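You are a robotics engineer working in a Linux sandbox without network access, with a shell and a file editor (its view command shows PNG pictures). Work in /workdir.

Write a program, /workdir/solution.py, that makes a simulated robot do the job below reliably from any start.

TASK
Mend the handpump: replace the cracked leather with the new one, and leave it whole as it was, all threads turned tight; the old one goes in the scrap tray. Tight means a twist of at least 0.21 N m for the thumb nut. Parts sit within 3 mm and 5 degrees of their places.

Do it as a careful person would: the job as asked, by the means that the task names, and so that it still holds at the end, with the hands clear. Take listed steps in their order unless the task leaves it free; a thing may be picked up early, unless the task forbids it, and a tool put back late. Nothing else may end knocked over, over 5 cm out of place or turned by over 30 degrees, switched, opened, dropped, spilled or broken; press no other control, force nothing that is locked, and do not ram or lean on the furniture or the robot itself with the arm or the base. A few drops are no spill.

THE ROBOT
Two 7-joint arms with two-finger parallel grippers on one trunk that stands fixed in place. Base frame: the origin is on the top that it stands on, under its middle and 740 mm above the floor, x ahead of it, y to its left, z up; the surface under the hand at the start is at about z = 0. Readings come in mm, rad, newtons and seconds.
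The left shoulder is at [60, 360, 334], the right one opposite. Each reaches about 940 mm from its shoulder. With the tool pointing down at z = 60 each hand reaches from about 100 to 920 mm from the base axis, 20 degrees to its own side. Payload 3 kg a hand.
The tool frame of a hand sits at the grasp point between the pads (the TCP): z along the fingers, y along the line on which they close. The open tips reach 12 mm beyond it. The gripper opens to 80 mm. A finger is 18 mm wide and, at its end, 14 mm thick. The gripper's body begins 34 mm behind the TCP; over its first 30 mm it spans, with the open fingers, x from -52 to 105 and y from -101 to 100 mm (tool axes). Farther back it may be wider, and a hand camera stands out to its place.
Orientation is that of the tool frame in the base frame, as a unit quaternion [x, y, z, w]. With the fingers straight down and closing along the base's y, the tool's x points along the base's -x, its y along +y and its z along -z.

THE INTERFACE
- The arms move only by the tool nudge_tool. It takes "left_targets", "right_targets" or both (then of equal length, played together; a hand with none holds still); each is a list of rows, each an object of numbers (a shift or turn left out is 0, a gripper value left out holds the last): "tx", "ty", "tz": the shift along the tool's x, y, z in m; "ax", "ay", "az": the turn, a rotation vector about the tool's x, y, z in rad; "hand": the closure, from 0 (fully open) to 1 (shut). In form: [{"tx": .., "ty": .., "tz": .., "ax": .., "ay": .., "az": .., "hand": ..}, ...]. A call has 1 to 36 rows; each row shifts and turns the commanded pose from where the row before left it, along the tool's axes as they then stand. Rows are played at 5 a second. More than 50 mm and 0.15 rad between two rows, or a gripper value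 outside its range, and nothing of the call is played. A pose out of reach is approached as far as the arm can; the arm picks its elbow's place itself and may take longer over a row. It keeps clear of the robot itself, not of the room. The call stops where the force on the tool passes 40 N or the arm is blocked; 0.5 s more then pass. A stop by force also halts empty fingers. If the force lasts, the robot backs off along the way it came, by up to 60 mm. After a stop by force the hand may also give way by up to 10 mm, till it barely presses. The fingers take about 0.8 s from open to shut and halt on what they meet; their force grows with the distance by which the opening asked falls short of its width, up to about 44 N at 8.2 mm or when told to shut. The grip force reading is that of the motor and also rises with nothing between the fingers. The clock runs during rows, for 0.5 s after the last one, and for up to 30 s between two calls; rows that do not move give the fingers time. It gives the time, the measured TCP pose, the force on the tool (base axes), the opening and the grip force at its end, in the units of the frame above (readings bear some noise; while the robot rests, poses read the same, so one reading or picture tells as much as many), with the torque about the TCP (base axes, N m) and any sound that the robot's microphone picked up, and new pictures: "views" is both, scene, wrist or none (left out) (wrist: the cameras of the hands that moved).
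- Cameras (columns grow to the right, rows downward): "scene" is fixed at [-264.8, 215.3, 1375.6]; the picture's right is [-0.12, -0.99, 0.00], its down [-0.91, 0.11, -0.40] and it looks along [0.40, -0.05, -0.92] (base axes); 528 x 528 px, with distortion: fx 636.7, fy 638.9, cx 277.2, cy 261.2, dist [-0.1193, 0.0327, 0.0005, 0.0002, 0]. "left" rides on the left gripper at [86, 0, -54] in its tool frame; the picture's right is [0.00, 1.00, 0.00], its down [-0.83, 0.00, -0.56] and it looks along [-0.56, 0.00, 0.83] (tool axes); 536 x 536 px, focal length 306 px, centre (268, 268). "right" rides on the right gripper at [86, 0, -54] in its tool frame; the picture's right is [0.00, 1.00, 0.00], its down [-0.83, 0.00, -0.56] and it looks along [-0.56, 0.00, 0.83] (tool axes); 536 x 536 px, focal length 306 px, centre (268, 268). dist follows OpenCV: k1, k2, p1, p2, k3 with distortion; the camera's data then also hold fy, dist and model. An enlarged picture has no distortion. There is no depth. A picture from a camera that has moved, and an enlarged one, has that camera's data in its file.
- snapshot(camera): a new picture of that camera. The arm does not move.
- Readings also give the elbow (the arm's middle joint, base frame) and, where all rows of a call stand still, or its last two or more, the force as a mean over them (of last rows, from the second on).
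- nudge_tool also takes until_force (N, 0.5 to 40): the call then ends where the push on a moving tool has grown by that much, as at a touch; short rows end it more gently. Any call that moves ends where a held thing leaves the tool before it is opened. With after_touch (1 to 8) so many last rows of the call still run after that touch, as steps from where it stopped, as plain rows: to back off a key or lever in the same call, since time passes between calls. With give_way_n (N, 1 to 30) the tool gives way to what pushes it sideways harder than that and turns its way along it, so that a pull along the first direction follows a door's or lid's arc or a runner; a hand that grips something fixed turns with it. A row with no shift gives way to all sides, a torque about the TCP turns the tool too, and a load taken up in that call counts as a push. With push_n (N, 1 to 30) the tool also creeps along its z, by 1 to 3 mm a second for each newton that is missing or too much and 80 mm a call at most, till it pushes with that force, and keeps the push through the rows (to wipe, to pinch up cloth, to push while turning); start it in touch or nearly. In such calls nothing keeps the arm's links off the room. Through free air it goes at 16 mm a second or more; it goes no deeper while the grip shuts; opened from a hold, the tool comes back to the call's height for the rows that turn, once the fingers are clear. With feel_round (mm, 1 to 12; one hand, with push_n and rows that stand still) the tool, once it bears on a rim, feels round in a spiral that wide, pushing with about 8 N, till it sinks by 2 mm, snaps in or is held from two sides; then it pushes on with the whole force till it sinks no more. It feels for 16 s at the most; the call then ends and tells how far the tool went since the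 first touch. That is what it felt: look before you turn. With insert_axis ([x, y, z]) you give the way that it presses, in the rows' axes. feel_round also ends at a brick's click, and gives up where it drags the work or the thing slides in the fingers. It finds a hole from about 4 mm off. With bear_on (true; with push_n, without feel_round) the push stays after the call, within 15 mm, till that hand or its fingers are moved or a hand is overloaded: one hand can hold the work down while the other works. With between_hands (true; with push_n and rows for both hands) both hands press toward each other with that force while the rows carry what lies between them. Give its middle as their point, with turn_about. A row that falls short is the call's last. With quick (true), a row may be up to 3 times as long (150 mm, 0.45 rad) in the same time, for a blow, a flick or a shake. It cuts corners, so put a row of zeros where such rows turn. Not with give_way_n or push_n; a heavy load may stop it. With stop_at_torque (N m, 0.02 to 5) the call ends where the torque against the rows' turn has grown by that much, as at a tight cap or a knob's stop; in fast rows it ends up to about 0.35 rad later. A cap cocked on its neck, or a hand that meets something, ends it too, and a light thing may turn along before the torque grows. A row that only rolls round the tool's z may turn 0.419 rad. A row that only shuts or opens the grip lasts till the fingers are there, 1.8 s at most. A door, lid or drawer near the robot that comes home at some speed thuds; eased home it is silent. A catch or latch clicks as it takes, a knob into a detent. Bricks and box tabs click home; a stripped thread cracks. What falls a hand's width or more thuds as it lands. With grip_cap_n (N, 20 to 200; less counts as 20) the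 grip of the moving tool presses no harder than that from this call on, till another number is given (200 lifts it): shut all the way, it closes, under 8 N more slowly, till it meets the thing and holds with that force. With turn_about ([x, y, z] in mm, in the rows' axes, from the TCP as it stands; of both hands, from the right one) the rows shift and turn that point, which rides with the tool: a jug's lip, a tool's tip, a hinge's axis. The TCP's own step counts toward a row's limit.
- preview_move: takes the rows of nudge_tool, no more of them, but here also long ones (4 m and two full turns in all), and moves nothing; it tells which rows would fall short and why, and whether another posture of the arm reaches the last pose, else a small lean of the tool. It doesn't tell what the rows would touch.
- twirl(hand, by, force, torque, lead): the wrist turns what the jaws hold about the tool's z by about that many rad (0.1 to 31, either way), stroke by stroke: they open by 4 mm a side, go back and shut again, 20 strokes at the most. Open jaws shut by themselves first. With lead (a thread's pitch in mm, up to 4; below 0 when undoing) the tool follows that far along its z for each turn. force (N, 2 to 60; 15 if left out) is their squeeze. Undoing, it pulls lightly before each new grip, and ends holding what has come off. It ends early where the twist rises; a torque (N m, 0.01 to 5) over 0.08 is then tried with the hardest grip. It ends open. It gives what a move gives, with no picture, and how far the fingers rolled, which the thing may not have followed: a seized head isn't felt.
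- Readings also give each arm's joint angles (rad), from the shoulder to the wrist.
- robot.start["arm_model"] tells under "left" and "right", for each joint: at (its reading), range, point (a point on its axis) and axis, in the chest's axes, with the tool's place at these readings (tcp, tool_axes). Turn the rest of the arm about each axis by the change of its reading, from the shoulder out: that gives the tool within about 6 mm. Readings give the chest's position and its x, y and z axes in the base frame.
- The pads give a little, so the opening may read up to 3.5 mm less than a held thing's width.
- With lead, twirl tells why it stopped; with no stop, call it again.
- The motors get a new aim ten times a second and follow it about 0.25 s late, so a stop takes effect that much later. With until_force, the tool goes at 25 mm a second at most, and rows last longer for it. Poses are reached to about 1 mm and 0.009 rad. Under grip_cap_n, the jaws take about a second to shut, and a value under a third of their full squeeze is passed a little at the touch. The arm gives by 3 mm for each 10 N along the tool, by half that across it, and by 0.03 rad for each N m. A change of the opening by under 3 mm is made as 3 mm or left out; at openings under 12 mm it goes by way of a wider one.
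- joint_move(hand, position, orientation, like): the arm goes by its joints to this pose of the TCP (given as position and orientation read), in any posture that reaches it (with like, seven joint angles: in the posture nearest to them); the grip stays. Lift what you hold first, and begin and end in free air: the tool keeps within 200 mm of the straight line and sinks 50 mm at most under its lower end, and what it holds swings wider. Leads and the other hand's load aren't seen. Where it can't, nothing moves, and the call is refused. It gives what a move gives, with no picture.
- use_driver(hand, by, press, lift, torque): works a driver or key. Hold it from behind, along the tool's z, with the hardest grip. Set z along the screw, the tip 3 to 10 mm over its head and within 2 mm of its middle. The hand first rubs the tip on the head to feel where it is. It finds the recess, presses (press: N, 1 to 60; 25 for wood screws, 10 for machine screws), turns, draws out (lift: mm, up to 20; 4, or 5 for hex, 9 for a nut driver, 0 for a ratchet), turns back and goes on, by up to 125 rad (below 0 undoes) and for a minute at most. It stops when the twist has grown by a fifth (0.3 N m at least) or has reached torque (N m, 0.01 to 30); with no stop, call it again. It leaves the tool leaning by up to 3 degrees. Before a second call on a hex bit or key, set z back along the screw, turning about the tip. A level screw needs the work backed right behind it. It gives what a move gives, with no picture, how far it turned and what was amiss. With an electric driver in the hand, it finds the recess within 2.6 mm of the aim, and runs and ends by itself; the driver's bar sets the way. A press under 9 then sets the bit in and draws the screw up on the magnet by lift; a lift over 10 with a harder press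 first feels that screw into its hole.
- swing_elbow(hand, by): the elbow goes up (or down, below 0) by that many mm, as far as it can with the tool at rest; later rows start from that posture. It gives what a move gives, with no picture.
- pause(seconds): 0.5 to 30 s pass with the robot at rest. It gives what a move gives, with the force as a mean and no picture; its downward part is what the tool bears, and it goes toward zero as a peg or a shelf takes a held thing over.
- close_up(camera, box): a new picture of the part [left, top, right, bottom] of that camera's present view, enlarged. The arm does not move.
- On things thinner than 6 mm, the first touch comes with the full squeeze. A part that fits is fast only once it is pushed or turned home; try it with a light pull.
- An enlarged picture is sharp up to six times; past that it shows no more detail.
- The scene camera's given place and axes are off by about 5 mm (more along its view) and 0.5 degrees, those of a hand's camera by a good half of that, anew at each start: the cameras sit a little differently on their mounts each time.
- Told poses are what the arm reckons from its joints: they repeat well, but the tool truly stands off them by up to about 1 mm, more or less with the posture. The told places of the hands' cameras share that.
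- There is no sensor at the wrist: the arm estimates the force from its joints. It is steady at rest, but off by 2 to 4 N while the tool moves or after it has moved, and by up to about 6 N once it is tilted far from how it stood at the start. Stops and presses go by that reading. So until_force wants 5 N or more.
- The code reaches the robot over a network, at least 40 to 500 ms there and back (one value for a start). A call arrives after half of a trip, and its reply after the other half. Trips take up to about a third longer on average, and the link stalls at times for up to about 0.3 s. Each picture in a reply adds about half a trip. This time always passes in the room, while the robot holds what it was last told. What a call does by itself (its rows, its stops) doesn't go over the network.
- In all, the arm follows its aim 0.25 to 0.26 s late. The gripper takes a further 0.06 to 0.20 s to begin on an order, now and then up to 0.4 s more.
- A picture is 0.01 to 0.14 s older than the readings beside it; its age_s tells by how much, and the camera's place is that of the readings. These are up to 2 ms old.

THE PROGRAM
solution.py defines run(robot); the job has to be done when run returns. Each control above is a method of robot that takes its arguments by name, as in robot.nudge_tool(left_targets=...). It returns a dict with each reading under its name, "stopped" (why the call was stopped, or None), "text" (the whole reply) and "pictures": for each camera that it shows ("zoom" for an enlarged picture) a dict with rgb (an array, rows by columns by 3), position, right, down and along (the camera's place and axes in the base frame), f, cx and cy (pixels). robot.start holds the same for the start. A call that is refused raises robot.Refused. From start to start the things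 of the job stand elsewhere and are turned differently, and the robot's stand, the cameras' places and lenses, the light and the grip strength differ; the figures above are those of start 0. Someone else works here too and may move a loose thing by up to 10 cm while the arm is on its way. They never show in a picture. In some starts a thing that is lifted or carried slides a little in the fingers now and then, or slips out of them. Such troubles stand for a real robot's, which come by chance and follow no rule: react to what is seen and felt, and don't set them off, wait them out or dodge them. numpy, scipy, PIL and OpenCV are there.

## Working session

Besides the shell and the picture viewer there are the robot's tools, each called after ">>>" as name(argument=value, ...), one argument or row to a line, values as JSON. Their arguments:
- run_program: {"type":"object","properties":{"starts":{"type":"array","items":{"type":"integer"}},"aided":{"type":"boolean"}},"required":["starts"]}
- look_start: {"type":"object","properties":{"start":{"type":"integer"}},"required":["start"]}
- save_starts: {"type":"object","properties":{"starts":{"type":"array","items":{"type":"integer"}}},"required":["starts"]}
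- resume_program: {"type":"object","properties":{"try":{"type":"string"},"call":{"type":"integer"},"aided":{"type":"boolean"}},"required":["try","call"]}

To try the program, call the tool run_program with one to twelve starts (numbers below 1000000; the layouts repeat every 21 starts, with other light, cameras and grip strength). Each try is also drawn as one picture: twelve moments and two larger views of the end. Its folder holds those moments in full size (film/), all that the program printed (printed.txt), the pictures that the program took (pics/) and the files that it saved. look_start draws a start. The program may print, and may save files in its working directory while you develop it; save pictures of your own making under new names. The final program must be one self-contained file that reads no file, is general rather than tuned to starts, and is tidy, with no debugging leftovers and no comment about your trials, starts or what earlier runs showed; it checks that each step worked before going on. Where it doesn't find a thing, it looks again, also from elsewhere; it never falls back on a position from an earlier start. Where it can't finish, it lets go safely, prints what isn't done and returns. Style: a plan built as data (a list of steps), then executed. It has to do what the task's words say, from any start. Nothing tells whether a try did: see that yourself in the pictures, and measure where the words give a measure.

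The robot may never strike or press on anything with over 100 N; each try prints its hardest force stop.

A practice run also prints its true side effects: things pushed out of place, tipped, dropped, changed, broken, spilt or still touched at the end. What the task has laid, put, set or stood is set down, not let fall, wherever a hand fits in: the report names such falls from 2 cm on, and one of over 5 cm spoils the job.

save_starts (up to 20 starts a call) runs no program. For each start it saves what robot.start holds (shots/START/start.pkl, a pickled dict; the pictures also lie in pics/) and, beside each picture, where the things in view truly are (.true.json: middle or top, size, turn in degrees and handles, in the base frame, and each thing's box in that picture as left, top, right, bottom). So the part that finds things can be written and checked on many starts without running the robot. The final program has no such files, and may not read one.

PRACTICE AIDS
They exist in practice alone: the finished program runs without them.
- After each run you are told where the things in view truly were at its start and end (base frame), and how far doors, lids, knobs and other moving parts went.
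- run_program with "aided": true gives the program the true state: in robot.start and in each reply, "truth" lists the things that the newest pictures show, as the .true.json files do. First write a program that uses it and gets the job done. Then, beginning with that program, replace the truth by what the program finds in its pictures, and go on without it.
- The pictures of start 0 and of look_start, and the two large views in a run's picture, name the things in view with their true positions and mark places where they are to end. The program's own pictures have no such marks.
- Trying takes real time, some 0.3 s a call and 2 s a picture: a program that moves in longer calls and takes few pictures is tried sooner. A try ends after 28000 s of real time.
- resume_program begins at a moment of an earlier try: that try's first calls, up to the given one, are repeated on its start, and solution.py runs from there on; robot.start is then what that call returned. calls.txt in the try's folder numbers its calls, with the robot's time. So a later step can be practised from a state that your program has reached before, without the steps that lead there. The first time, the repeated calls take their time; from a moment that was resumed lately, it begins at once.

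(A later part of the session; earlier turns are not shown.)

```bash
cd /workdir; cat src/f_*.py src/g_*.py
```

```text
# ------------------------------------------------------------------------------------------ routes

# How a thing is held: the TCP's height over its bottom, its width there, the jaws' opening on the
# way in, the lift that frees it from the studs, and its grips (azimuth, lean, half a stroke, cost).
# The hand is too wide to stand upright beside the barrel, so it leans away from the pump at a nut.
# A leather slides best on the studs when the jaws close across it.
Hold = namedtuple('Hold', 'height width opening rise grips')
NUT_TURNING = Hold(17.5, 27., 40., 11., [(a + 180 * (lean < 0), lean, half, 150 / half + abs(a) / 200 + cost)
                                         for lean, cost in ((25, 0), (38, .8), (-50, 1.2))
                                         for a in range(-60, 61, 6) for half in (50, 45, 40, 34, 27)])
NUT_HOLD = Hold(17.5, 27., 40., 16., [(a, lean, 0, cost) for a in range(0, 360, 10) for lean, cost in ((25, 0), (-45, 1.5), (45, 2))])
LEATHER_HOLD = Hold(19.2, 20.5, 44., 42., [(a, lean, 0, 3 * abs(np.sin(np.radians(a))) + abs(lean) / 25)
                                           for a in range(0, 360, 15) for lean in (0, -12, 12, 22, -25, -38)])
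PUMP_HOLD = Hold(109., 52., 76., 42., [(a, lean, 0, cost) for a in range(0, 360, 15)
                                       for lean, cost in ((-55, 0), (-65, .3), (-48, .3), (55, 1), (65, 1.3))])

THINGS = {'handpump': (HANDPUMP, None), 'base': (BASE, None), 'tray': (TRAY, None), 'leaflet': (LEAFLET, None),
          'pump': (PUMP, PUMP_HOLD), 'right nut': (NUT, NUT_HOLD), 'left nut': (NUT, NUT_HOLD),
          'cracked leather': (OLD_LEATHER, LEATHER_HOLD), 'new leather': (NEW_LEATHER, LEATHER_HOLD)}
SEATS = {'pump': level(0, 0, PUMP_SEAT), 'right nut': level(STUDS[1], 0, NUT_SEAT), 'left nut': level(STUDS[0], 0, NUT_SEAT, 180),
         'cracked leather': level(0, 0, LEATHER_SEAT), 'new leather': level(0, 0, LEATHER_SEAT)}
GATE = 70.

# One end of a route: the thing's pose there, the arm's posture at the gate, and the hand's stances:
# at the gate with open jaws, gripping, with the thing lifted clear, and at carrying height.
End = namedtuple('End', 'pose posture gate grip lifted over')
Route = namedtuple('Route', 'cost arm half near far')


def grip_stance(T, hold, grip):
    """The stance for a grip on a thing at T; None if the jaws would not close level."""
    tool = T @ tool_pose(stance(hold.height * UP, *grip[:2]))
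    return stance_of(tool) if abs(tool[2, 1]) < .14 else None


def stance_for(T, held, azimuth):
    """The stance that brings a thing to T if it has the pose `held` in the tool's frame."""
    s = stance_of(T @ inverse(held), azimuth)
    return shifted(s, T[:3, 3] - (tool_pose(s) @ held)[:3, 3])


def tightness(gap):
    return np.maximum(0, 1 - gap / 12) ** 2


def takings(room, room_with_thing, hold, T, variety):
    """The ways to grip a thing at T, turn it and lift it: (cost, grip, first posture, last posture)."""
    grips, ways = [], []
    for grip in hold.grips:
        s = grip_stance(T, hold, grip)
        if s is not None:
            low, high = swung(s, -grip[2]), swung(s, grip[2])
            grips.append((*grip[:3], grip[3] + variety * room.random.random()))
            ways.append([backed(s, GATE), s, low, high, *[raised(t, hold.rise) for t in (high, low, s)]])
    grips, ways = np.array(grips), np.array(ways)
    fits = np.all([room_with_thing.hand_gap(tool_pose(ways[:, k])) > 0 for k in range(4)], 0) if len(ways) else []
    if not any(fits):
        return []
    grips, ways = grips[fits], ways[fits]
    first, index = room_with_thing.postures(ways[:, 0], max(10, 900 // len(ways)))
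    last, gap = room_with_thing.follow(first, ways[index, :4])
    first, last, index, gap = (a[gap > 0] for a in (first, last, index, gap))
    last, lift_gap = room.follow(last, ways[index, 3:])
    cost = grips[index, 3] + tightness(np.minimum(gap, lift_gap)) + .05 * np.linalg.norm(first - REST, axis=1)
    return [(cost[i], grips[index[i]], first[i], last[i]) for i in np.argsort(cost) if lift_gap[i] > 0]


def best_route(arm, room, taken, name, near, fars):
    """The cheapest of a sample of routes from a taking at `near` to one of `fars` (pose, cost)."""
    kind, hold = THINGS[name]
    drafts = []
    for _ in range(2000 if taken and fars else 0):
        cost, grip, first, last = taken[int(len(taken) * room.random.random() ** 2.5)]
        far, far_cost = fars[int(len(fars) * room.random.random() ** 2)]
        a, b = grip_stance(near, hold, grip), grip_stance(far, hold, grip)
        if a is None or b is None:
            continue
        b[3] = a[3] + wrap(b[3] - a[3]) - 360 * np.sign(wrap(b[3] - a[3])) * (room.random.random() < .2)
        lifted, extra = raised(a, hold.rise), room.random.choice([0, 0, 35, 70, 130])
        leave = shifted(lifted, extra * UP + (kind is NUT) * (35 * heading(a[3]) + 15 * UP))
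        arrive = raised(b, room.random.choice([45, 75, max(45, leave[2] - b[2])]))
        cost += far_cost + abs(b[3] - a[3]) / 200 + (extra + arrive[2] - b[2]) / 200 + .3 * room.random.random()
        drafts.append((cost, grip, first, last, far, [backed(a, GATE), a, lifted, leave, arrive, b, backed(b, GATE)]))
    drafts.sort(key=lambda draft: draft[0])
    for batch in filter(None, (drafts[:100], drafts[100:350], drafts[350:800], drafts[800:1400], drafts[1400:])):
        costs, grips, firsts, Q, poses, ways = (np.array(part) for part in zip(*batch))
        balls = np.array(kind.balls, float)
        loads = np.array([np.c_[apply(inverse(tool_pose(way[1])) @ near, balls[:, :3]), balls[:, 3]] for way in ways])
        live = np.flatnonzero(np.all([room.hand_gap(tool_pose(ways[:, k])) > 0 for k in (3, 4, 5, 6)], 0))
        gaps = np.full(len(batch), 50.)
        for legs, loaded in ((slice(2, 4), False), (slice(3, 5), True), (slice(4, 7), False)):
            Q[live], gap = room.follow(Q[live], ways[live, legs], loads[live] if loaded else None)
            gaps[live], live = np.minimum(gaps[live], gap), live[gap > 0]
        if len(live):
            i = live[(costs + tightness(gaps))[live].argmin()]
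            way = ways[i]
            return Route(costs[i] + tightness(gaps[i]), arm, grips[i, 2], End(near, firsts[i], *way[:4]),
                         End(poses[i], Q[i], way[6], way[5], raised(way[5], 33), way[4]))
    return None


def free_spots(kind, solids, origin):
    """Poses (with costs, the cheapest first) in which a thing can stand on the bench."""
    poses = np.array([level(x, y, 0, yaw) for x in range(90, 480, 30) for y in range(-420, 421, 30) for yaw in range(0, 360, 30)])
    balls = np.array(kind.balls + [(0, 0, 110, 30)], float)
    free = (Solids(solids).distance(riding(poses, balls)) - balls[:, 3]).min(1)
    wanted = 55 if kind is NUT else 80
    cost = np.linalg.norm(poses[:, :2, 3] - origin[:2, 3], axis=1) / 250 + np.maximum(wanted - free, 0) / 20
    return [(poses[i], cost[i]) for i in np.argsort(cost) if free[i] > 15][:1500]


# ---------------------------------------------------------------------------------- what is where

FOUND = .55
ON_BENCH = (6, 6, 0, 0, 0, 5), (5, 5, .01, .01, .01, 4)


def merit(found):
    return found.share * found.count


class Scene:
    """The arms and the things: `at` holds their poses, `lost` those that have to be searched for."""

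    def __init__(self, robot):
        self.arms = [Arm(robot, side) for side in SIDES]
        self.random = np.random.default_rng(0)
        self.at, self.felt = {}, {}
        self.lost = set()

    def other(self, arm):
        return self.arms[arm is self.arms[0]]

    def seat(self, name):
        return self.at['base'] @ SEATS[name]

    def on_studs(self, name, T):
        off = inverse(self.seat(name)) @ T
        return np.linalg.norm(off[:2, 3]) < 6 and SEATS[name][2, 3] + off[2, 3] < STUD_TOP - 2 and off[2, 3] > -6

    def seated(self, name):
        return name in SEATS and name in self.at and name not in self.lost and self.on_studs(name, self.at[name])

    def note_stud(self, name, place):
        """Set the base, and what sits on it, by the places at which its studs were felt."""
        self.felt[name] = np.r_[place[:2], 0.]
        if len(self.felt) == 2:
            line = self.felt['right nut'] - self.felt['left nut']
            change = level(*sum(self.felt.values()) / 2, np.degrees(np.arctan2(line[1], line[0]))) @ inverse(self.at['base'])
        else:
            change = pose((self.felt[name] - self.seat(name)[:3, 3]) * [1, 1, 0])
        for part in [part for part in self.at if self.seated(part)] + ['base']:
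            self.at[part] = change @ self.at[part]

    def solids(self, *but):
        return MAST + [s for name, T in self.at.items() if name not in but for s in placed(T, THINGS[name][0].solids)]

    def screens(self, *but):
        return self.solids(*but) + [s for arm in self.arms for s in foot_solids(arm.chain.points[0, 1])]

    def room(self, arm, opening, but=None, more=()):
        other = self.other(arm)
        *foot, pillar = foot_solids(other.chain.points[0, 1])
        robot = placed(np.eye(4), foot + other.chain.solids(other.joints), 15.) + placed(np.eye(4), [pillar], 42.)
        unknown = [] if 'leaflet' in self.at else [block((140, -2000, 0), (2000, 2000, 275))]
        return Room(arm.chain, [BENCH, *WALLS, *robot, *unknown, *more, *self.solids(but)], opening, self.random)

    def travel(self, arm, posture):
        arm.travel(self.room(arm, arm.width).path(arm.joints, posture))

    def rest(self):
        for arm in sorted(self.arms, key=lambda arm: arm.pose[2, 3]):
            if np.abs(arm.joints - REST).max() > .05:
                self.travel(arm, REST)

    def fit_level(self, views, name, guess, wider=1.):
        """A thing's pose at the height and tilt of the guess, in whichever of the views shows it best."""
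        kind = THINGS[name][0]
        spans, slack = np.array(ON_BENCH, float) * wider
        if kind is NUT:
            spans[5], slack[5] = 0., .01
        fits = [fit([view], kind, guess, spans, slack, self.screens(name)) for view in views if view]
        return max(fits, key=merit, default=Fit(guess, 0., 0, None))

    def examine(self, arms, name, guess, wider=1.):
        """Fit a thing in enlarged pictures; of the new leather, also tell which way its hinge points."""
        points = apply(guess, THINGS[name][0].edges(1e6 * UP)[:, :3])
        centre = (points.min(0) + points.max(0)) / 2
        views = [arm.look(centre, np.linalg.norm(points - centre, axis=1).max() + 14 * wider) for arm in arms]
        found = self.fit_level(views, name, guess, wider)
        if name == 'new leather' and sum(hinge_side(view, found.pose) for view in views if view) < -.05:
            return found._replace(pose=found.pose @ level(0, 0, 0, 180))
        return found

    def seek(self, name, arms, views):
        """Search the whole bench for a thing."""
        kind = THINGS[name][0]
        known, inner = Solids(self.screens(name)), kind.edges(1e6 * UP)[:, :3] * [.85, .85, 1] + UP
        guesses = [T for T in search(views, kind, (-100, -560), (640, 560), 0.)
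                   if (known.distance(apply(T, inner)) > 0).mean() > .95][:5]
        if name in self.at:
            guesses += [self.at[name]]
        if name in SEATS and 'base' in self.at:
            guesses += [pose(h * UP) @ self.seat(name) for h in ((THREAD,) if kind is NUT else (0, STUD_TOP - SEATS[name][2, 3]))]
        rough = sorted((self.fit_level(views, name, T, 1.5) for T in guesses), key=lambda f: -f.share * min(f.count, 40))
        close = [self.examine(arms, name, f.pose) for f in rough[:3] if f.share > .4]
        found = max(close, key=lambda f: f.share * (f.count > 14), default=None)
        if not found or found.share < FOUND or found.count <= 14:
            return False
        self.at[name] = found.pose
        self.lost.discard(name)
        return True

    def still_there(self, name, views):
        found = self.fit_level(views, name, self.at[name])
        if found.count and found.share < FOUND:
            found = self.examine(self.arms, name, self.at[name])
            return found.share > FOUND
        return True

    def survey(self, needed=()):
        """Check from the resting arms that the things are where they were, and search for those that are not."""
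        self.rest()
        views = [arm.look() for arm in self.arms]
        self.lost.update(name for name in needed if name not in self.at)
        for name in dict.fromkeys([*self.at, *needed]):
            if name == 'base' or self.seated(name) or (name not in self.lost and self.still_there(name, views)):
                continue
            if not self.seek(name, self.arms, views) and name in self.lost and not self.look_around(name):
                raise Trouble(f'the {name} is not to be seen')

    def look_around(self, name):
        """Search for a thing from other places over the bench."""
        for arm, sign in zip(self.arms, (1, -1)):
            for x, y in ((290, 100), (200, 20), (460, 150), (420, 380)):
                room = self.room(arm, arm.width)
                Q, _ = room.postures(np.array([stance((x, sign * y, 400), 180, -25)]), 20)
                if len(Q):
                    self.travel(arm, Q[np.linalg.norm(Q - REST, axis=1).argmin()])
                    if self.seek(name, [arm], [arm.look()]):
                        self.rest()
                        return True
            self.rest()
        return False

    def see_held(self, arm, name, held, views):
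        """The pose of a held thing in the tool's frame as the views show it, or `held` if they do not."""
        kind, hold = THINGS[name]
        T = arm.pose @ held
        pivot = level(0, 0, hold.height, arm.stance[3] - yaw_of(T))
        spin = 0 if kind is NUT else 5
        found = fit([view for view in views if view], about(kind, pivot), T @ pivot, (5, 0, 5, 0, 6, spin),
                    (2, .7, 1.5, .6, 2, .01 + spin / 2), self.screens(name))
        return inverse(arm.pose) @ found.pose @ inverse(pivot) if found.share > .45 else held

    def sight_over_studs(self, arm, name, held):
        """Measure the held thing in pictures that also show the base, so that the cameras' errors cancel."""
        if THINGS[name][0] is NUT:
            return self.see_held(arm, name, held, [arm.look(apply(arm.pose @ held, 10 * UP), 34)])
        own, far = arm.look(), self.other(arm).look(apply(self.at['base'], 90 * UP), 140)
        screens = self.screens(name, 'base') + placed(arm.pose @ held, THINGS[name][0].solids)
        views = [own]
        for view, span in ((own, 4), (far, 8)) if far else ((own, 4),):
            if view is far:
                far.screens += placed(arm.pose, hand_solids(arm.width)) + arm.chain.solids(arm.joints)[1:]
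            found = fit([view], BASE, self.at['base'], (span, span, 0, 0, 0, 0), (span / 2, span / 2, .3, .01, .01, .5), screens)
            if found.share > FOUND and found.count > 20:
                view.shift(self.at['base'] @ inverse(found.pose))
                views += [far] * (view is far)
        return self.see_held(arm, name, held, views)
```

```bash
cd /workdir; cat src/h_*.py
```

```text
# ----------------------------------------------------------------------------------------- the job

PITCH, TURNS = 1.25, 6.
TIGHT, WANTED_TWIST = .21, .33
ATTEMPTS = 5


class Job(Scene):
    """The handling.  `busy` names the arm and the thing that it is at, `held` the lifted thing's pose in the tool's frame."""

    def __init__(self, robot):
        super().__init__(robot)
        self.busy = self.held = None
        self.turns, self.twists = {}, {}
        self.dropped = set()
        self.variety = 0.

    # Picking up, carrying and setting down

    def route(self, name, near, fars):
        kind, hold = THINGS[name]
        for _ in range(3):
            routes = []
            for arm in self.arms:
                room = self.room(arm, hold.opening, name)
                taken = takings(room, self.room(arm, hold.opening, name, placed(near, kind.solids)), hold, near, self.variety)
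                routes += filter(None, [best_route(arm, room, taken, name, near, fars)])
            if routes:
                return min(routes, key=lambda route: route.cost)
        raise Trouble(f'neither arm has a way to carry the {name}')

    def reach_for(self, name, route, source, goal):
        """Bring the open jaws round a thing; returns its pose in the tool's frame."""
        arm, (kind, hold) = route.arm, THINGS[name]
        arm.go([hold.opening])
        self.travel(arm, source.posture)
        arm.stance = stance_of(arm.aim, source.gate[3])
        ends = [[end.grip] + [swung(end.grip, k * route.half) for k in (1, -1, 0) if end is route.near] for end in (source, goal)]
        if not arm.reaches([*ends[0], source.lifted, source.over, goal.over, *ends[1], goal.gate]):
            raise Trouble(f'the {arm.side} arm cannot carry the {name} that way')
        found = self.examine([arm], name, source.pose)
        if found.share < FOUND or apart(found.pose, source.pose)[1] > 20:
            self.lost.add(name)
            raise Trouble(f'the {name} is not where it was')
        aimed = found.pose
        if not self.seated(name):
            self.at[name] = found.pose
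        elif kind is not NUT:
            aimed = source.pose @ level(0, -.7 * (kind is PUMP), 0)
        grip = stance_for(aimed, inverse(tool_pose(source.grip)) @ source.pose, source.grip[3])
        self.busy = arm, name
        arm.go([backed(grip, GATE - 15)])
        if arm.feel(grip, 12., step=5.):
            raise Trouble(f'the fingers met something on the way to the {name}')
        return inverse(arm.pose) @ aimed

    def check_grip(self, arm, name):
        if abs(arm.width - THINGS[name][1].width) > 4.5:
            self.lost.add(name)
            raise Trouble(f'the jaws do not hold the {name}')

    def lift(self, arm, name, held, source):
        self.check_grip(arm, name)
        self.held = held
        if arm.feel(raised(arm.stance, min(source.lifted[2] - arm.stance[2], 27)), 22. if name == 'pump' else 16., step=3.):
            raise Trouble(f'the {name} does not come free')
        arm.go([source.lifted], step=10.)

    def carry(self, arm, name, source, goal):
        arm.go([source.over, goal.over, goal.lifted], step=18., swing=6.)
        self.check_grip(arm, name)
        view = arm.look(apply(arm.pose @ self.held, 10 * UP), 40 if THINGS[name][0] is NUT else 200)
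        self.held = self.see_held(arm, name, self.held, [view])

    def set_down(self, arm, name, goal):
        target = stance_for(goal.pose, self.held, goal.grip[3])
        arm.go([raised(target, 33)], step=10.)
        if arm.lower(target, 8.) > 6:
            arm.go([raised(target, 45)], step=10.)
            raise Trouble(f'the {name} did not come to rest')
        self.check_grip(arm, name)
        self.laid(name, pose((arm.pose @ self.held - goal.pose)[:3, 3] * [1, 1, 0]) @ goal.pose)

    def thread_on(self, arm, name, goal):
        """Lower the held thing over the studs."""
        clear = STUD_TOP - SEATS[name][2, 3]
        rests = THREAD if THINGS[name][0] is NUT else 0.

        def over_seat(height, aside=(0, 0)):
            return shifted(stance_for(pose(height * UP) @ self.seat(name), self.held, goal.grip[3]),
                           turn('z', goal.grip[3]) @ [*aside, 0])
        for aside in ((0, 0), (0, 0), (1.3, 0), (-1.3, 0), (0, 1.3), (0, -1.3), (2.4, 0), (-2.4, 0)):
            arm.go([over_seat(clear + 5)], step=8.)
            self.check_grip(arm, name)
            self.held = self.sight_over_studs(arm, name, self.held)
            arm.go([over_seat(clear + 4, aside)] * 2, step=5.)
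            height = rests + arm.lower(over_seat(rests, aside))
            if height < rests + 3:
                self.check_grip(arm, name)
                return self.laid(name, pose(rests * UP) @ self.seat(name))
            arm.go([raised(arm.stance, clear + 5 - height)], step=4.)
        arm.go([goal.lifted], step=10.)
        raise Trouble(f'the {name} does not go over the studs')

    def laid(self, name, T):
        self.at[name], self.held = T, None
        self.dropped.discard(name)

    def let_go(self):
        (arm, name), self.busy, self.held = self.busy, None, None
        opening = max(THINGS[name][1].opening, arm.width + 8)
        arm.go([opening, opening])
        arm.move([backed(arm.stance, GATE)], step=15.)

    def set_aside(self, arm, name):
        """Put a lifted thing down: back on the studs if it has not left them, else on a free spot."""
        kind, hold = THINGS[name]
        T = arm.pose @ self.held
        if self.on_studs(name, T):
            arm.lower(stance_for(pose((0, 0, SEATS[name][2, 3] - T[2, 3])) @ T, self.held, arm.stance[3]))
            return self.laid(name, pose(THREAD * (kind is NUT) * UP) @ self.seat(name))
        taken = [(0., (*stance_of(inverse(self.held))[3:], 0), arm.joints, arm.joints)]
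        route = best_route(arm, self.room(arm, hold.opening, name), taken, name, pose(-hold.rise * UP) @ T,
                           free_spots(kind, self.screens(name), T))
        if not route:
            raise Trouble(f'there is no way to a free spot for the {name}')
        arm.stance = stance_of(arm.aim, route.near.grip[3])
        self.carry(arm, name, route.near, route.far)
        self.set_down(arm, name, route.far)

    def make_safe(self):
        """After a trouble: set down what is lifted, note what has fallen, and draw the hand back."""
        if not self.busy:
            return
        arm, name = self.busy
        for _ in range(2):
            try:
                if self.held is not None and arm.width > 4:
                    self.set_aside(arm, name)
            except Trouble as why:
                print(why)
        if self.held is not None:
            if arm.width > 4:
                arm.move([raised(arm.stance, -arm.stance[2])], step=4., until_force=10.)
                arm.forget_aim()
            self.at[name] = level(*arm.pose[:2, 3], 0, yaw_of(arm.pose @ self.held))
            self.lost.add(name)
            self.dropped.add(name)
        self.let_go()

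    # The nuts

    def feel_centre(self, arm, name, s, half):
        """Grip a nut on its stud from two sides; each grip draws the hand to the nut's middle."""
        lines = []
        for angle in (half, -half):
            arm.go([NUT_HOLD.opening, swung(s, angle), swung(s, angle), 0., 0.])
            self.check_grip(arm, name)
            lines.append([*arm.pose[:2, 1], arm.pose[:2, 1] @ arm.pose[:2, 3]])
        lines = np.array(lines)
        return np.r_[np.linalg.solve(lines[:, :2], lines[:, 2]), NUT_SEAT + NUT_HOLD.height, s[3:]]

    def on_thread(self, name, s, angle, press=0.):
        """The stance at an angle from s, at the height to which the nut has been turned."""
        return raised(swung(s, angle), np.clip(PITCH * self.turns[name], 0, THREAD) - press)

    def comes_up(self, arm, way):
        """Follow a way that ends gripping a nut, and pull lightly; tells whether the nut came along."""
        pulled = raised(way[-1], 3.)
        arm.go([*way, pulled, pulled, pulled], swing=8.5)
        return arm.pose[2, 3] > way[-1][2] + 1.6

    def unscrew(self, arm, name, half):
        """Turn a nut till it can be lifted; returns its pose in the tool's frame."""
        self.turns.setdefault(name, 0.)
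        self.twists.pop(name, None)
        s = self.feel_centre(arm, name, arm.stance, half)
        self.note_stud(name, s)
        way = [self.on_thread(name, s, -half)]
        while self.turns[name] < 2 * TURNS:
            self.turns[name] += half / 180
            end = self.on_thread(name, s, half)
            free = self.comes_up(arm, way + [0., end])
            self.check_grip(arm, name)
            self.at[name] = pose((end[2] - s[2]) * UP) @ self.seat(name)
            if free:
                self.turns[name] = TURNS
                return inverse(tool_pose(end)) @ self.at[name] @ level(0, 0, 0, half)
            way = [end, NUT_HOLD.opening] + [self.on_thread(name, s, -half)] * 2
        raise Trouble(f'the {name} does not come off')

    def stroke_torques(self, arm, name, s, half):
        """Make a tightening stroke in short turns, and read the torque after each."""
        for angle in np.linspace(half, -half, 7)[1:]:
            arm.go([self.on_thread(name, s, angle, .4)] * 3)
            yield arm.read('wrist_torque')[2]

    def screw_down(self, arm, name, half):
        """Start a nut's thread, run it down, and turn it till the twist has twice been seen to be enough."""
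        s = self.feel_centre(arm, name, arm.stance, half)

        def regrip(*more):
            arm.go([NUT_HOLD.opening] + [self.on_thread(name, s, half)] * 2 + list(more), swing=8.5)
            self.turns[name] -= half / 180
            self.check_grip(arm, name)
        for _ in range(5):
            regrip(0., self.on_thread(name, s, half, 1.5), self.on_thread(name, s, -half, 1.8))
            end = self.on_thread(name, s, -half)
            loose = self.comes_up(arm, [end])
            arm.go([end])
            if not loose:
                break
            self.turns[name] = TURNS
        else:
            raise Trouble(f'the thread of the {name} does not catch')
        while self.turns[name] > 1:
            regrip(0., self.on_thread(name, s, -half, .7))
        self.at[name] = self.seat(name)
        arm.go([NUT_HOLD.opening] + [self.on_thread(name, s, half)] * 2, swing=8.5)
        idle, twists = list(self.stroke_torques(arm, name, s, half)), [0., 0.]
        while self.turns[name] > -3 and twists[-2] < WANTED_TWIST:
            regrip(0.)
            for torque, tare in zip(self.stroke_torques(arm, name, s, half), idle):
                twists = sorted(twists + [torque - tare])
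                if twists[-2] >= WANTED_TWIST:
                    break
        arm.go([NUT_HOLD.opening, s])
        self.twists[name], self.turns[name] = twists[-2], 0.

    # The steps

    def find_things(self, *names):
        self.rest()
        for arm in self.arms:
            arm.calibrate()
        if 'base' not in self.at:
            self.survey(['handpump'])
            views, found = [arm.look() for arm in self.arms], self.at.pop('handpump')
            self.at['base'] = max((self.fit_level(views, 'handpump', found @ level(0, 0, 0, yaw)) for yaw in (0, 180)), key=merit).pose
            for name in ('pump', 'cracked leather', 'right nut', 'left nut'):
                self.at[name] = self.seat(name)
        self.survey(names)

    def take_off(self, name, fars):
        route = self.route(name, self.at[name], fars)
        arm, threaded = route.arm, THINGS[name][0] is NUT and self.seated(name)
        held = self.reach_for(name, route, route.near, route.far)
        if threaded:
            held = self.unscrew(arm, name, route.half)
        else:
            arm.go([0., 0.])
        self.lift(arm, name, held, route.near)
        self.carry(arm, name, route.near, route.far)
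        self.set_down(arm, name, route.far)
        self.let_go()

    def lay_aside(self, name):
        self.take_off(name, free_spots(THINGS[name][0], self.screens(), self.at[name]))

    def scrap(self, name):
        self.take_off(name, [(self.at['tray'] @ level(0, 0, TRAY_FLOOR, yaw), 0.) for yaw in (0, 180)])

    def put_on(self, name):
        yaws = range(0, 360, 10) if THINGS[name][0] is NUT else [0]
        route = self.route(name, self.seat(name), [(self.at[name] @ level(0, 0, 0, yaw), 0.) for yaw in yaws])
        arm = route.arm
        held = self.reach_for(name, route, route.far, route.near)
        arm.go([0., 0.])
        self.lift(arm, name, held, route.far)
        self.carry(arm, name, route.far, route.near)
        self.thread_on(arm, name, route.near)
        if THINGS[name][0] is not NUT:
            self.let_go()
        return route

    def screw_on(self, name):
        if self.seated(name):
            route = self.route(name, self.at[name], free_spots(NUT, self.screens(), self.at[name]))
            self.reach_for(name, route, route.near, route.far)
        else:
            route = self.put_on(name)
            route.arm.go([raised(route.arm.stance, -1), raised(swung(route.arm.stance, -route.half), -1.3)])
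        self.screw_down(route.arm, name, route.half)
        self.let_go()

    # The checks

    def are_found(self, *names):
        return all(name in self.at and name not in self.lost for name in names)

    def is_aside(self, name):
        return name not in self.lost and self.at[name][2, 3] < 45

    def is_in_tray(self, name):
        x, y, z = (inverse(self.at['tray']) @ self.at[name])[:3, 3]
        return name not in self.lost | self.dropped and abs(x) < 40 and abs(y) < 30 and z < 10

    def is_seated(self, name):
        if self.seated(name):
            found = self.examine(self.arms, name, self.seat(name))
            distance, angle = apart(found.pose, self.seat(name))
            if found.count > 14 and found.share > .4 and (distance > 6 or angle > 10):
                self.lost.add(name)
        return self.seated(name)

    def is_tight(self, name):
        return self.twists.get(name, 0.) > TIGHT and self.is_seated(name)

    def perform(self, step):
        """Try a step till its check holds."""
        for attempt in range(ATTEMPTS + 1):
            self.variety = 1.5 * attempt
            try:
                if attempt:
                    self.make_safe()
                    self.survey()
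                if step.check(self, *step.things):
                    return True
                if attempt < ATTEMPTS:
                    step.action(self, *step.things)
            except Trouble as why:
                print(f'{step.title}: {why}')
        return False


Step = namedtuple('Step', 'title action check things')
PLAN = [
    Step('find the things', Job.find_things, Job.are_found, ['tray', 'new leather', 'leaflet']),
    Step('take off the right nut', Job.lay_aside, Job.is_aside, ['right nut']),
    Step('take off the left nut', Job.lay_aside, Job.is_aside, ['left nut']),
    Step('lift off the pump', Job.lay_aside, Job.is_aside, ['pump']),
    Step('put the cracked leather in the scrap tray', Job.scrap, Job.is_in_tray, ['cracked leather']),
    Step('lay the new leather on the base', Job.put_on, Job.is_seated, ['new leather']),
    Step('put the pump back', Job.put_on, Job.is_seated, ['pump']),
    Step('screw the left nut tight', Job.screw_on, Job.is_tight, ['left nut']),
    Step('screw the right nut tight', Job.screw_on, Job.is_tight, ['right nut']),
]


def run(robot):
    job = Job(robot)
    for number, step in enumerate(PLAN):
        if not job.perform(step):
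            print('Not done:', '; '.join(later.title for later in PLAN[number:]))
            return
    print('Done. Twist in N m:', ', '.join(f'{name} {twist:.2f}' for name, twist in job.twists.items()))
```

```bash
cd /workdir; cat dev/build.py dev/harness.py dev/t5.py dev/t16.py
```

```text
import sys,glob,base64
# usage: build.py final | dev [state.pkl|-] [steps]
src=''.join(open(f).read() for f in sorted(glob.glob('/workdir/src/*.py')))
if sys.argv[1]!='final':
    res=base64.b64encode(open(sys.argv[2],'rb').read()).decode() if len(sys.argv)>2 and sys.argv[2]!='-' else None
    steps=eval(sys.argv[3]) if len(sys.argv)>3 else None
    src+="\nRESUME=%r\nSTEPS=%r\nTRACE='examine seek see_held route reach_for set_down set_aside thread_on feel_centre unscrew screw_down look_around make_safe'.split()\n"%(res,steps)
    if len(sys.argv)>4: src+=open(sys.argv[4]).read()
    src+=open('/workdir/dev/harness.py').read()
open('/workdir/solution.py','w').write(src); compile(src,'s','exec'); print(len(src.split('\n')),'lines')


# ======================================================================== practice harness (dev only)
import pickle, base64, traceback, time as _time, functools
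np.set_printoptions(precision=2, suppress=True, linewidth=220)
_log = open('log.txt', 'w'); _looks = []; _S = dict(n=0, job=None, truth=None)
def LOG(*a):
    print(*a, file=_log, flush=True)
def P(T):
    return '(%.1f %.1f %.1f y%.1f t%.1f)' % (*T[:3, 3], yaw_of(T), tilt_of(T))
def brief(x):
    if isinstance(x, Fit): return '%s share %.2f n %d' % (P(x.pose), x.share, x.count)
    if isinstance(x, Route): return 'Route %s c%.1f half %g near %s far %s' % (x.arm.side, x.cost, x.half, x.near.grip, x.far.grip)
    if isinstance(x, Arm): return x.side
    if isinstance(x, np.ndarray): return P(x) if x.shape == (4, 4) else str(x)
    if isinstance(x, (str, float, int, bool)) or x is None: return str(x)
    if isinstance(x, tuple) and not hasattr(x, '_fields'): return ' '.join(map(brief, x))
    return '.'
class Spy:
    def __init__(s, robot):
        s.r = robot; s.start = robot.start; s.Refused = robot.Refused
    def __getattr__(s, name):
        def call(**k):
            try:
                r = getattr(s.r, name)(**k)
            except s.Refused as e:
                _S['n'] += 1; LOG('#%d REFUSED' % _S['n'], name, e); raise
            _S['n'] += 1; _S['truth'] = r.get('truth')
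            side = k.get('hand') or k.get('camera') or ('left' if 'left_targets' in k else 'right' if 'right_targets' in k else None)
            extra = [l[:110] for l in r['text'].split('\n') if l and not l.startswith(('left_', 'right_', 'chest', 'head pan', 'time', 'left joints', 'right joints', 'truth'))]
            line = '#%d %s %s t%s' % (_S['n'], name[:5], side and side[0], r.get('time'))
            if name in ('nudge_tool', 'joint_move'):
                T = pose(r[side + '_position'], Rotation.from_quat(r[side + '_orientation']).as_matrix())
                a = _S['job'].arms[side == 'right']
                line += ' r%d %s' % (len(k.get(side + '_targets', [])), stance_of(T))
                if name == 'nudge_tool':
                    line += ' e%s lag%.2f' % (T[:3, 3] - a.aim[:3, 3], Rotation.from_matrix(T[:3, :3] @ a.aim[:3, :3].T).as_rotvec(degrees=True)[2])
                line += ' F%s Tz%.2f w%.1f g%.0f' % (np.array(r[side + '_wrist_force']), r[side + '_wrist_torque'][2], r[side + '_gripper_width'], r[side + '_grasp_force'])
            if name in ('snapshot', 'close_up'):
                extra = [e for e in extra if 'sound' in e]
                now = ['%s[%g %g %g] y%g t%g' % (t['name'][:7], *t['centre'], t['yaw'], t.get('tilt') or 0) for t in r.get('truth') or [] if 'centre' in t]
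                line += ' ' + ' '.join(x for x in now if x not in _S.setdefault('told', set())); _S['told'].update(now)
            LOG(line, extra or '')
            return r
        return call
def _traced(f):
    @functools.wraps(f)
    def g(self, *a, **k):
        t = _time.process_time()
        try:
            r = f(self, *a, **k)
        except Trouble as e:
            LOG('   !!', f.__name__, brief(a), '->', e); raise
        more = ' abs ' + P(a[0].pose @ r) if f.__name__ in ('see_held',) else ''
        LOG('   >', f.__name__, brief(a), '->', brief(r) + more, '[%.1fs]' % (_time.process_time() - t))
        return r
    return g
for _n in TRACE:
    if hasattr(Job, _n): setattr(Job, _n, _traced(getattr(Job, _n)))
_fit = fit
def fit(views, kind, guess, *a, **k):
    r = _fit(views, kind, guess, *a, **k)
    import sys
    who = sys._getframe(1).f_code.co_name
    if who not in ('<listcomp>', 'fit_upright'): LOG('      fit', who, len(views), brief(r), 'moved', (inverse(guess) @ r.pose)[:3, 3], 'err', r.error)
    return r
_look = Arm.look
def look(self, *a, **k):
    v = _look(self, *a, **k)
    if v:
        j = _S['job']
        _looks.append(dict(n=_S['n'], side=self.side, pose=self.pose, width=self.width, q=self.joints, mount=self.mount, at=dict(j.at), truth=_S['truth']))
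        pickle.dump(_looks, open('looks.pkl', 'wb'))
    return v
Arm.look = look
_init = Job.__init__
def init(self, robot):
    _init(self, robot); _S['job'] = self
    if RESUME:
        st = pickle.loads(base64.b64decode(RESUME)); _S['n'] = st['n']
        self.__dict__.update(st['job'])
        for arm, d in zip(self.arms, st['arms']): arm.__dict__.update(d)
Job.__init__ = init
def _marked(i, step):
    @functools.wraps(step)
    def g(job, *a):
        st = dict(n=_S['n'], step=i, job={k: v for k, v in job.__dict__.items() if k not in ('arms', 'busy')}, start=job.arms[0].robot.start,
                  arms=[{k: getattr(x, k) for k in ('aim', 'stance', 'mount')} for x in job.arms])
        st['start'] = {k: v for k, v in st['start'].items() if k in ('arm_model', 'chest position')}
        if not job.busy: pickle.dump(st, open('state_%d_%d.pkl' % (i, _S['n']), 'wb'))
        LOG('=== step', i, a, 'after call', _S['n']); _S['step'] = i
        return step(job, *a)
    return g
PLAN = [p._replace(action=_marked(i, p.action)) for i, p in enumerate(PLAN)]
_print = print
def print(*a, **k):
    LOG('   PRINT', *a)
    if 'file' not in k: _print('#%d' % _S['n'], *[str(x)[:150] for x in a])
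def LOG(*a):
    _print(*a, file=_log, flush=True)
_survey = Job.survey
def survey(job, *a):
    if job.lost and 'base' in job.at: _marked(_S.get('step', 0), lambda j: None)(job)
    return _survey(job, *a)
Job.survey = survey
if RESUME:
    _st = pickle.loads(base64.b64decode(RESUME)); PLAN = PLAN[_st['step']:]
if STEPS: PLAN = [p for p in PLAN if p[0] in STEPS] if isinstance(STEPS, list) else PLAN[:STEPS]
_run = run
def run(robot):
    spy = Spy(robot)
    if RESUME:
        spy.start = dict(_st['start'], **robot.start)
        if len(spy.start.get('pictures') or {}) < 2 or 'left' not in spy.start['pictures']:
            spy.start['pictures'] = {s: robot.snapshot(camera=s)['pictures'][s] for s in SIDES}
            _st['n'] += 2; globals()['RESUME'] = base64.b64encode(pickle.dumps(_st))
    try:
        _run(spy)
    except Exception:
        LOG(traceback.format_exc()); _print(traceback.format_exc()[-500:])
exec(open('/workdir/dev/vis.py').read())
for f in ('e_arms','f_routes'): exec(compile(open(f'/workdir/src/{f}.py').read(),f,'exec'))
FIX=MAST+foot_solids(360)+foot_solids(-360)
rng=np.random.default_rng(0)
def things(at,*but): return [s for n,T in at.items() if n not in but for s in placed(T,THINGS[n][0].solids)]
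def plan(ch,at,name,near,fars):
    kind,hold=THINGS[name]; out=[]
    for side,oth in (('left','right'),('right','left')):
        *foot,pillar=foot_solids(ch[oth].points[0,1]); sol=[BENCH]+WALLS+MAST+placed(np.eye(4),foot+ch[oth].solids(REST),15)+placed(np.eye(4),[pillar],42)+things(at,name)
        r0=Room(ch[side],sol,hold.opening,rng); r1=Room(ch[side],sol+placed(near,kind.solids),hold.opening,rng)
        tk=takings(r0,r1,hold,near,0); r=best_route(side,r0,tk,name,near,fars)
        if r: out.append((r,r1,len(tk)))
    return min(out,key=lambda r:r[0].cost) if out else (None,None,0)
for i in map(int,sys.argv[1:]):
    st=pickle.load(open(f'shots/{i}/start.pkl','rb')); ch={s:Chain(st,s) for s in SIDES}; Ly=layout(i); B=Ly['base']
    at={'base':B,'tray':Ly['tray'],'leaflet':Ly['leaflet'],'new leather':Ly['new']}
    for n in ('pump','cracked leather','right nut','left nut'): at[n]=B@SEATS[n]
    print('---',i,B[:2,3])
    for name,back in (('right nut',0),('left nut',0),('pump',0),('cracked leather',0),('new leather',1),('pump',1),('left nut',1),('right nut',1)):
        t=time.time(); near=B@SEATS[name]; kind=THINGS[name][0]
        if back: fars=[(at[name]@level(0,0,0,y),0) for y in (range(0,360,15) if kind is NUT else [0])]
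        elif name=='cracked leather': fars=[(at['tray']@level(0,0,4,y),0) for y in (0,180)]
        else: fars=free_spots(kind,FIX+things(at),near)
        r,room,n=plan(ch,at,name,near,fars)
        if r is None: print(name,back,'NO ROUTE'); continue
        t1=time.time()
        try: p=len(room.path(REST,(r.far if back else r.near).posture))
        except Trouble: p='NOPATH'
        print('%-8s'%name[:8],back,r.arm[0],'c%.1f'%r.cost,'n',n,'half',r.half,'az,lean',r.near.grip[3:],'far',r.far.grip[[0,1,3]].round(),'z',r.near.over[2],r.far.over[2],'path',p,'t %.1f %.1f'%(t1-t,time.time()-t1))
        at[name]=near if back else r.far.pose
exec(open('/workdir/dev/rep.py').read())
import re
out,st=pickle.load(open('runs/022_start4/prev.pkl','rb')); ch={s:Chain(st,s) for s in SIDES}
H=np.r_[HAND_BALLS,finger_balls(80)]
data=[]
for o in out:
    m=re.search(r'row (\d+): ([^;]*);',o['text']); n=int(m.group(1)) if m else 37
    c=ch[o['side']]; q=o['q'][None]; Q=[]
    for k in range(1,min(n,36)+1):
        for s in np.linspace(o['way'][k-1],o['way'][k],4)[1:]: q,ok=c.solve(q,tool_pose(s)[None],3)
        if not ok[0]: break
        Q.append(q[0])
    data.append(dict(side=o['side'],Q=np.array(Q),qo=o['qo'],n=n,why=m.group(2)[-9:] if m else None,full=len(Q)==min(n,36)))
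pickle.dump((data,st),open('dev/prev2.pkl','wb'))
def gaps(d):
    c=ch[d['side']]; oc=ch['left' if d['side']=='right' else 'right']; T,C=c.shape(d['Q']); Hc=riding(T,H)
    far=c.link>=3; pts=np.concatenate([C[:,far],Hc],1); r=np.r_[c.radii[far],H[:,3]]; nm=['L%d.%d'%(l,i) for i,l in enumerate(c.link) if l>=3]+['H%s'%h[:3].astype(int) for h in H]
    fo=foot_solids(oc.points[0,1]); fs=foot_solids(c.points[0,1]); oa=oc.solids(d['qo'])
    G=dict(ofoot=fo[:2],opil=fo[2:],osh=oa[1:4],oarm=oa[:1]+oa[4:],foot=fs[:2],pil=fs[2:],mast=MAST)
    return {k:(Solids(v).distance(pts)-r) for k,v in G.items()},nm,pts
if __name__=='__main__':
    rows=[]
    mins={}
    for d in data:
        if len(d['Q'])<2: continue
        g,nm,pts=gaps(d)
        okn=d['n']-1
        for k,v in g.items(): mins.setdefault(k,[]).append(v[:okn].min())
        if d['full'] and d['why'] in ("ot's body",'other arm') and d['n']>7:
            best=sorted(g,key=lambda k:g[k][-1].min())[:2]
            rows.append((d['why'],best[0],'%.0f..%.0f'%(g[best[0]][-2].min(),g[best[0]][-1].min()),nm[g[best[0]][-1].argmin()],str(pts[-1,g[best[0]][-1].argmin()].round()),best[1],'%.0f'%g[best[1]][-1].min(),d['side'][0]))
    for r in sorted(rows)[::2]: print(*r)
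    for k,v in mins.items(): print(k,np.sort(v)[:14].round())
```

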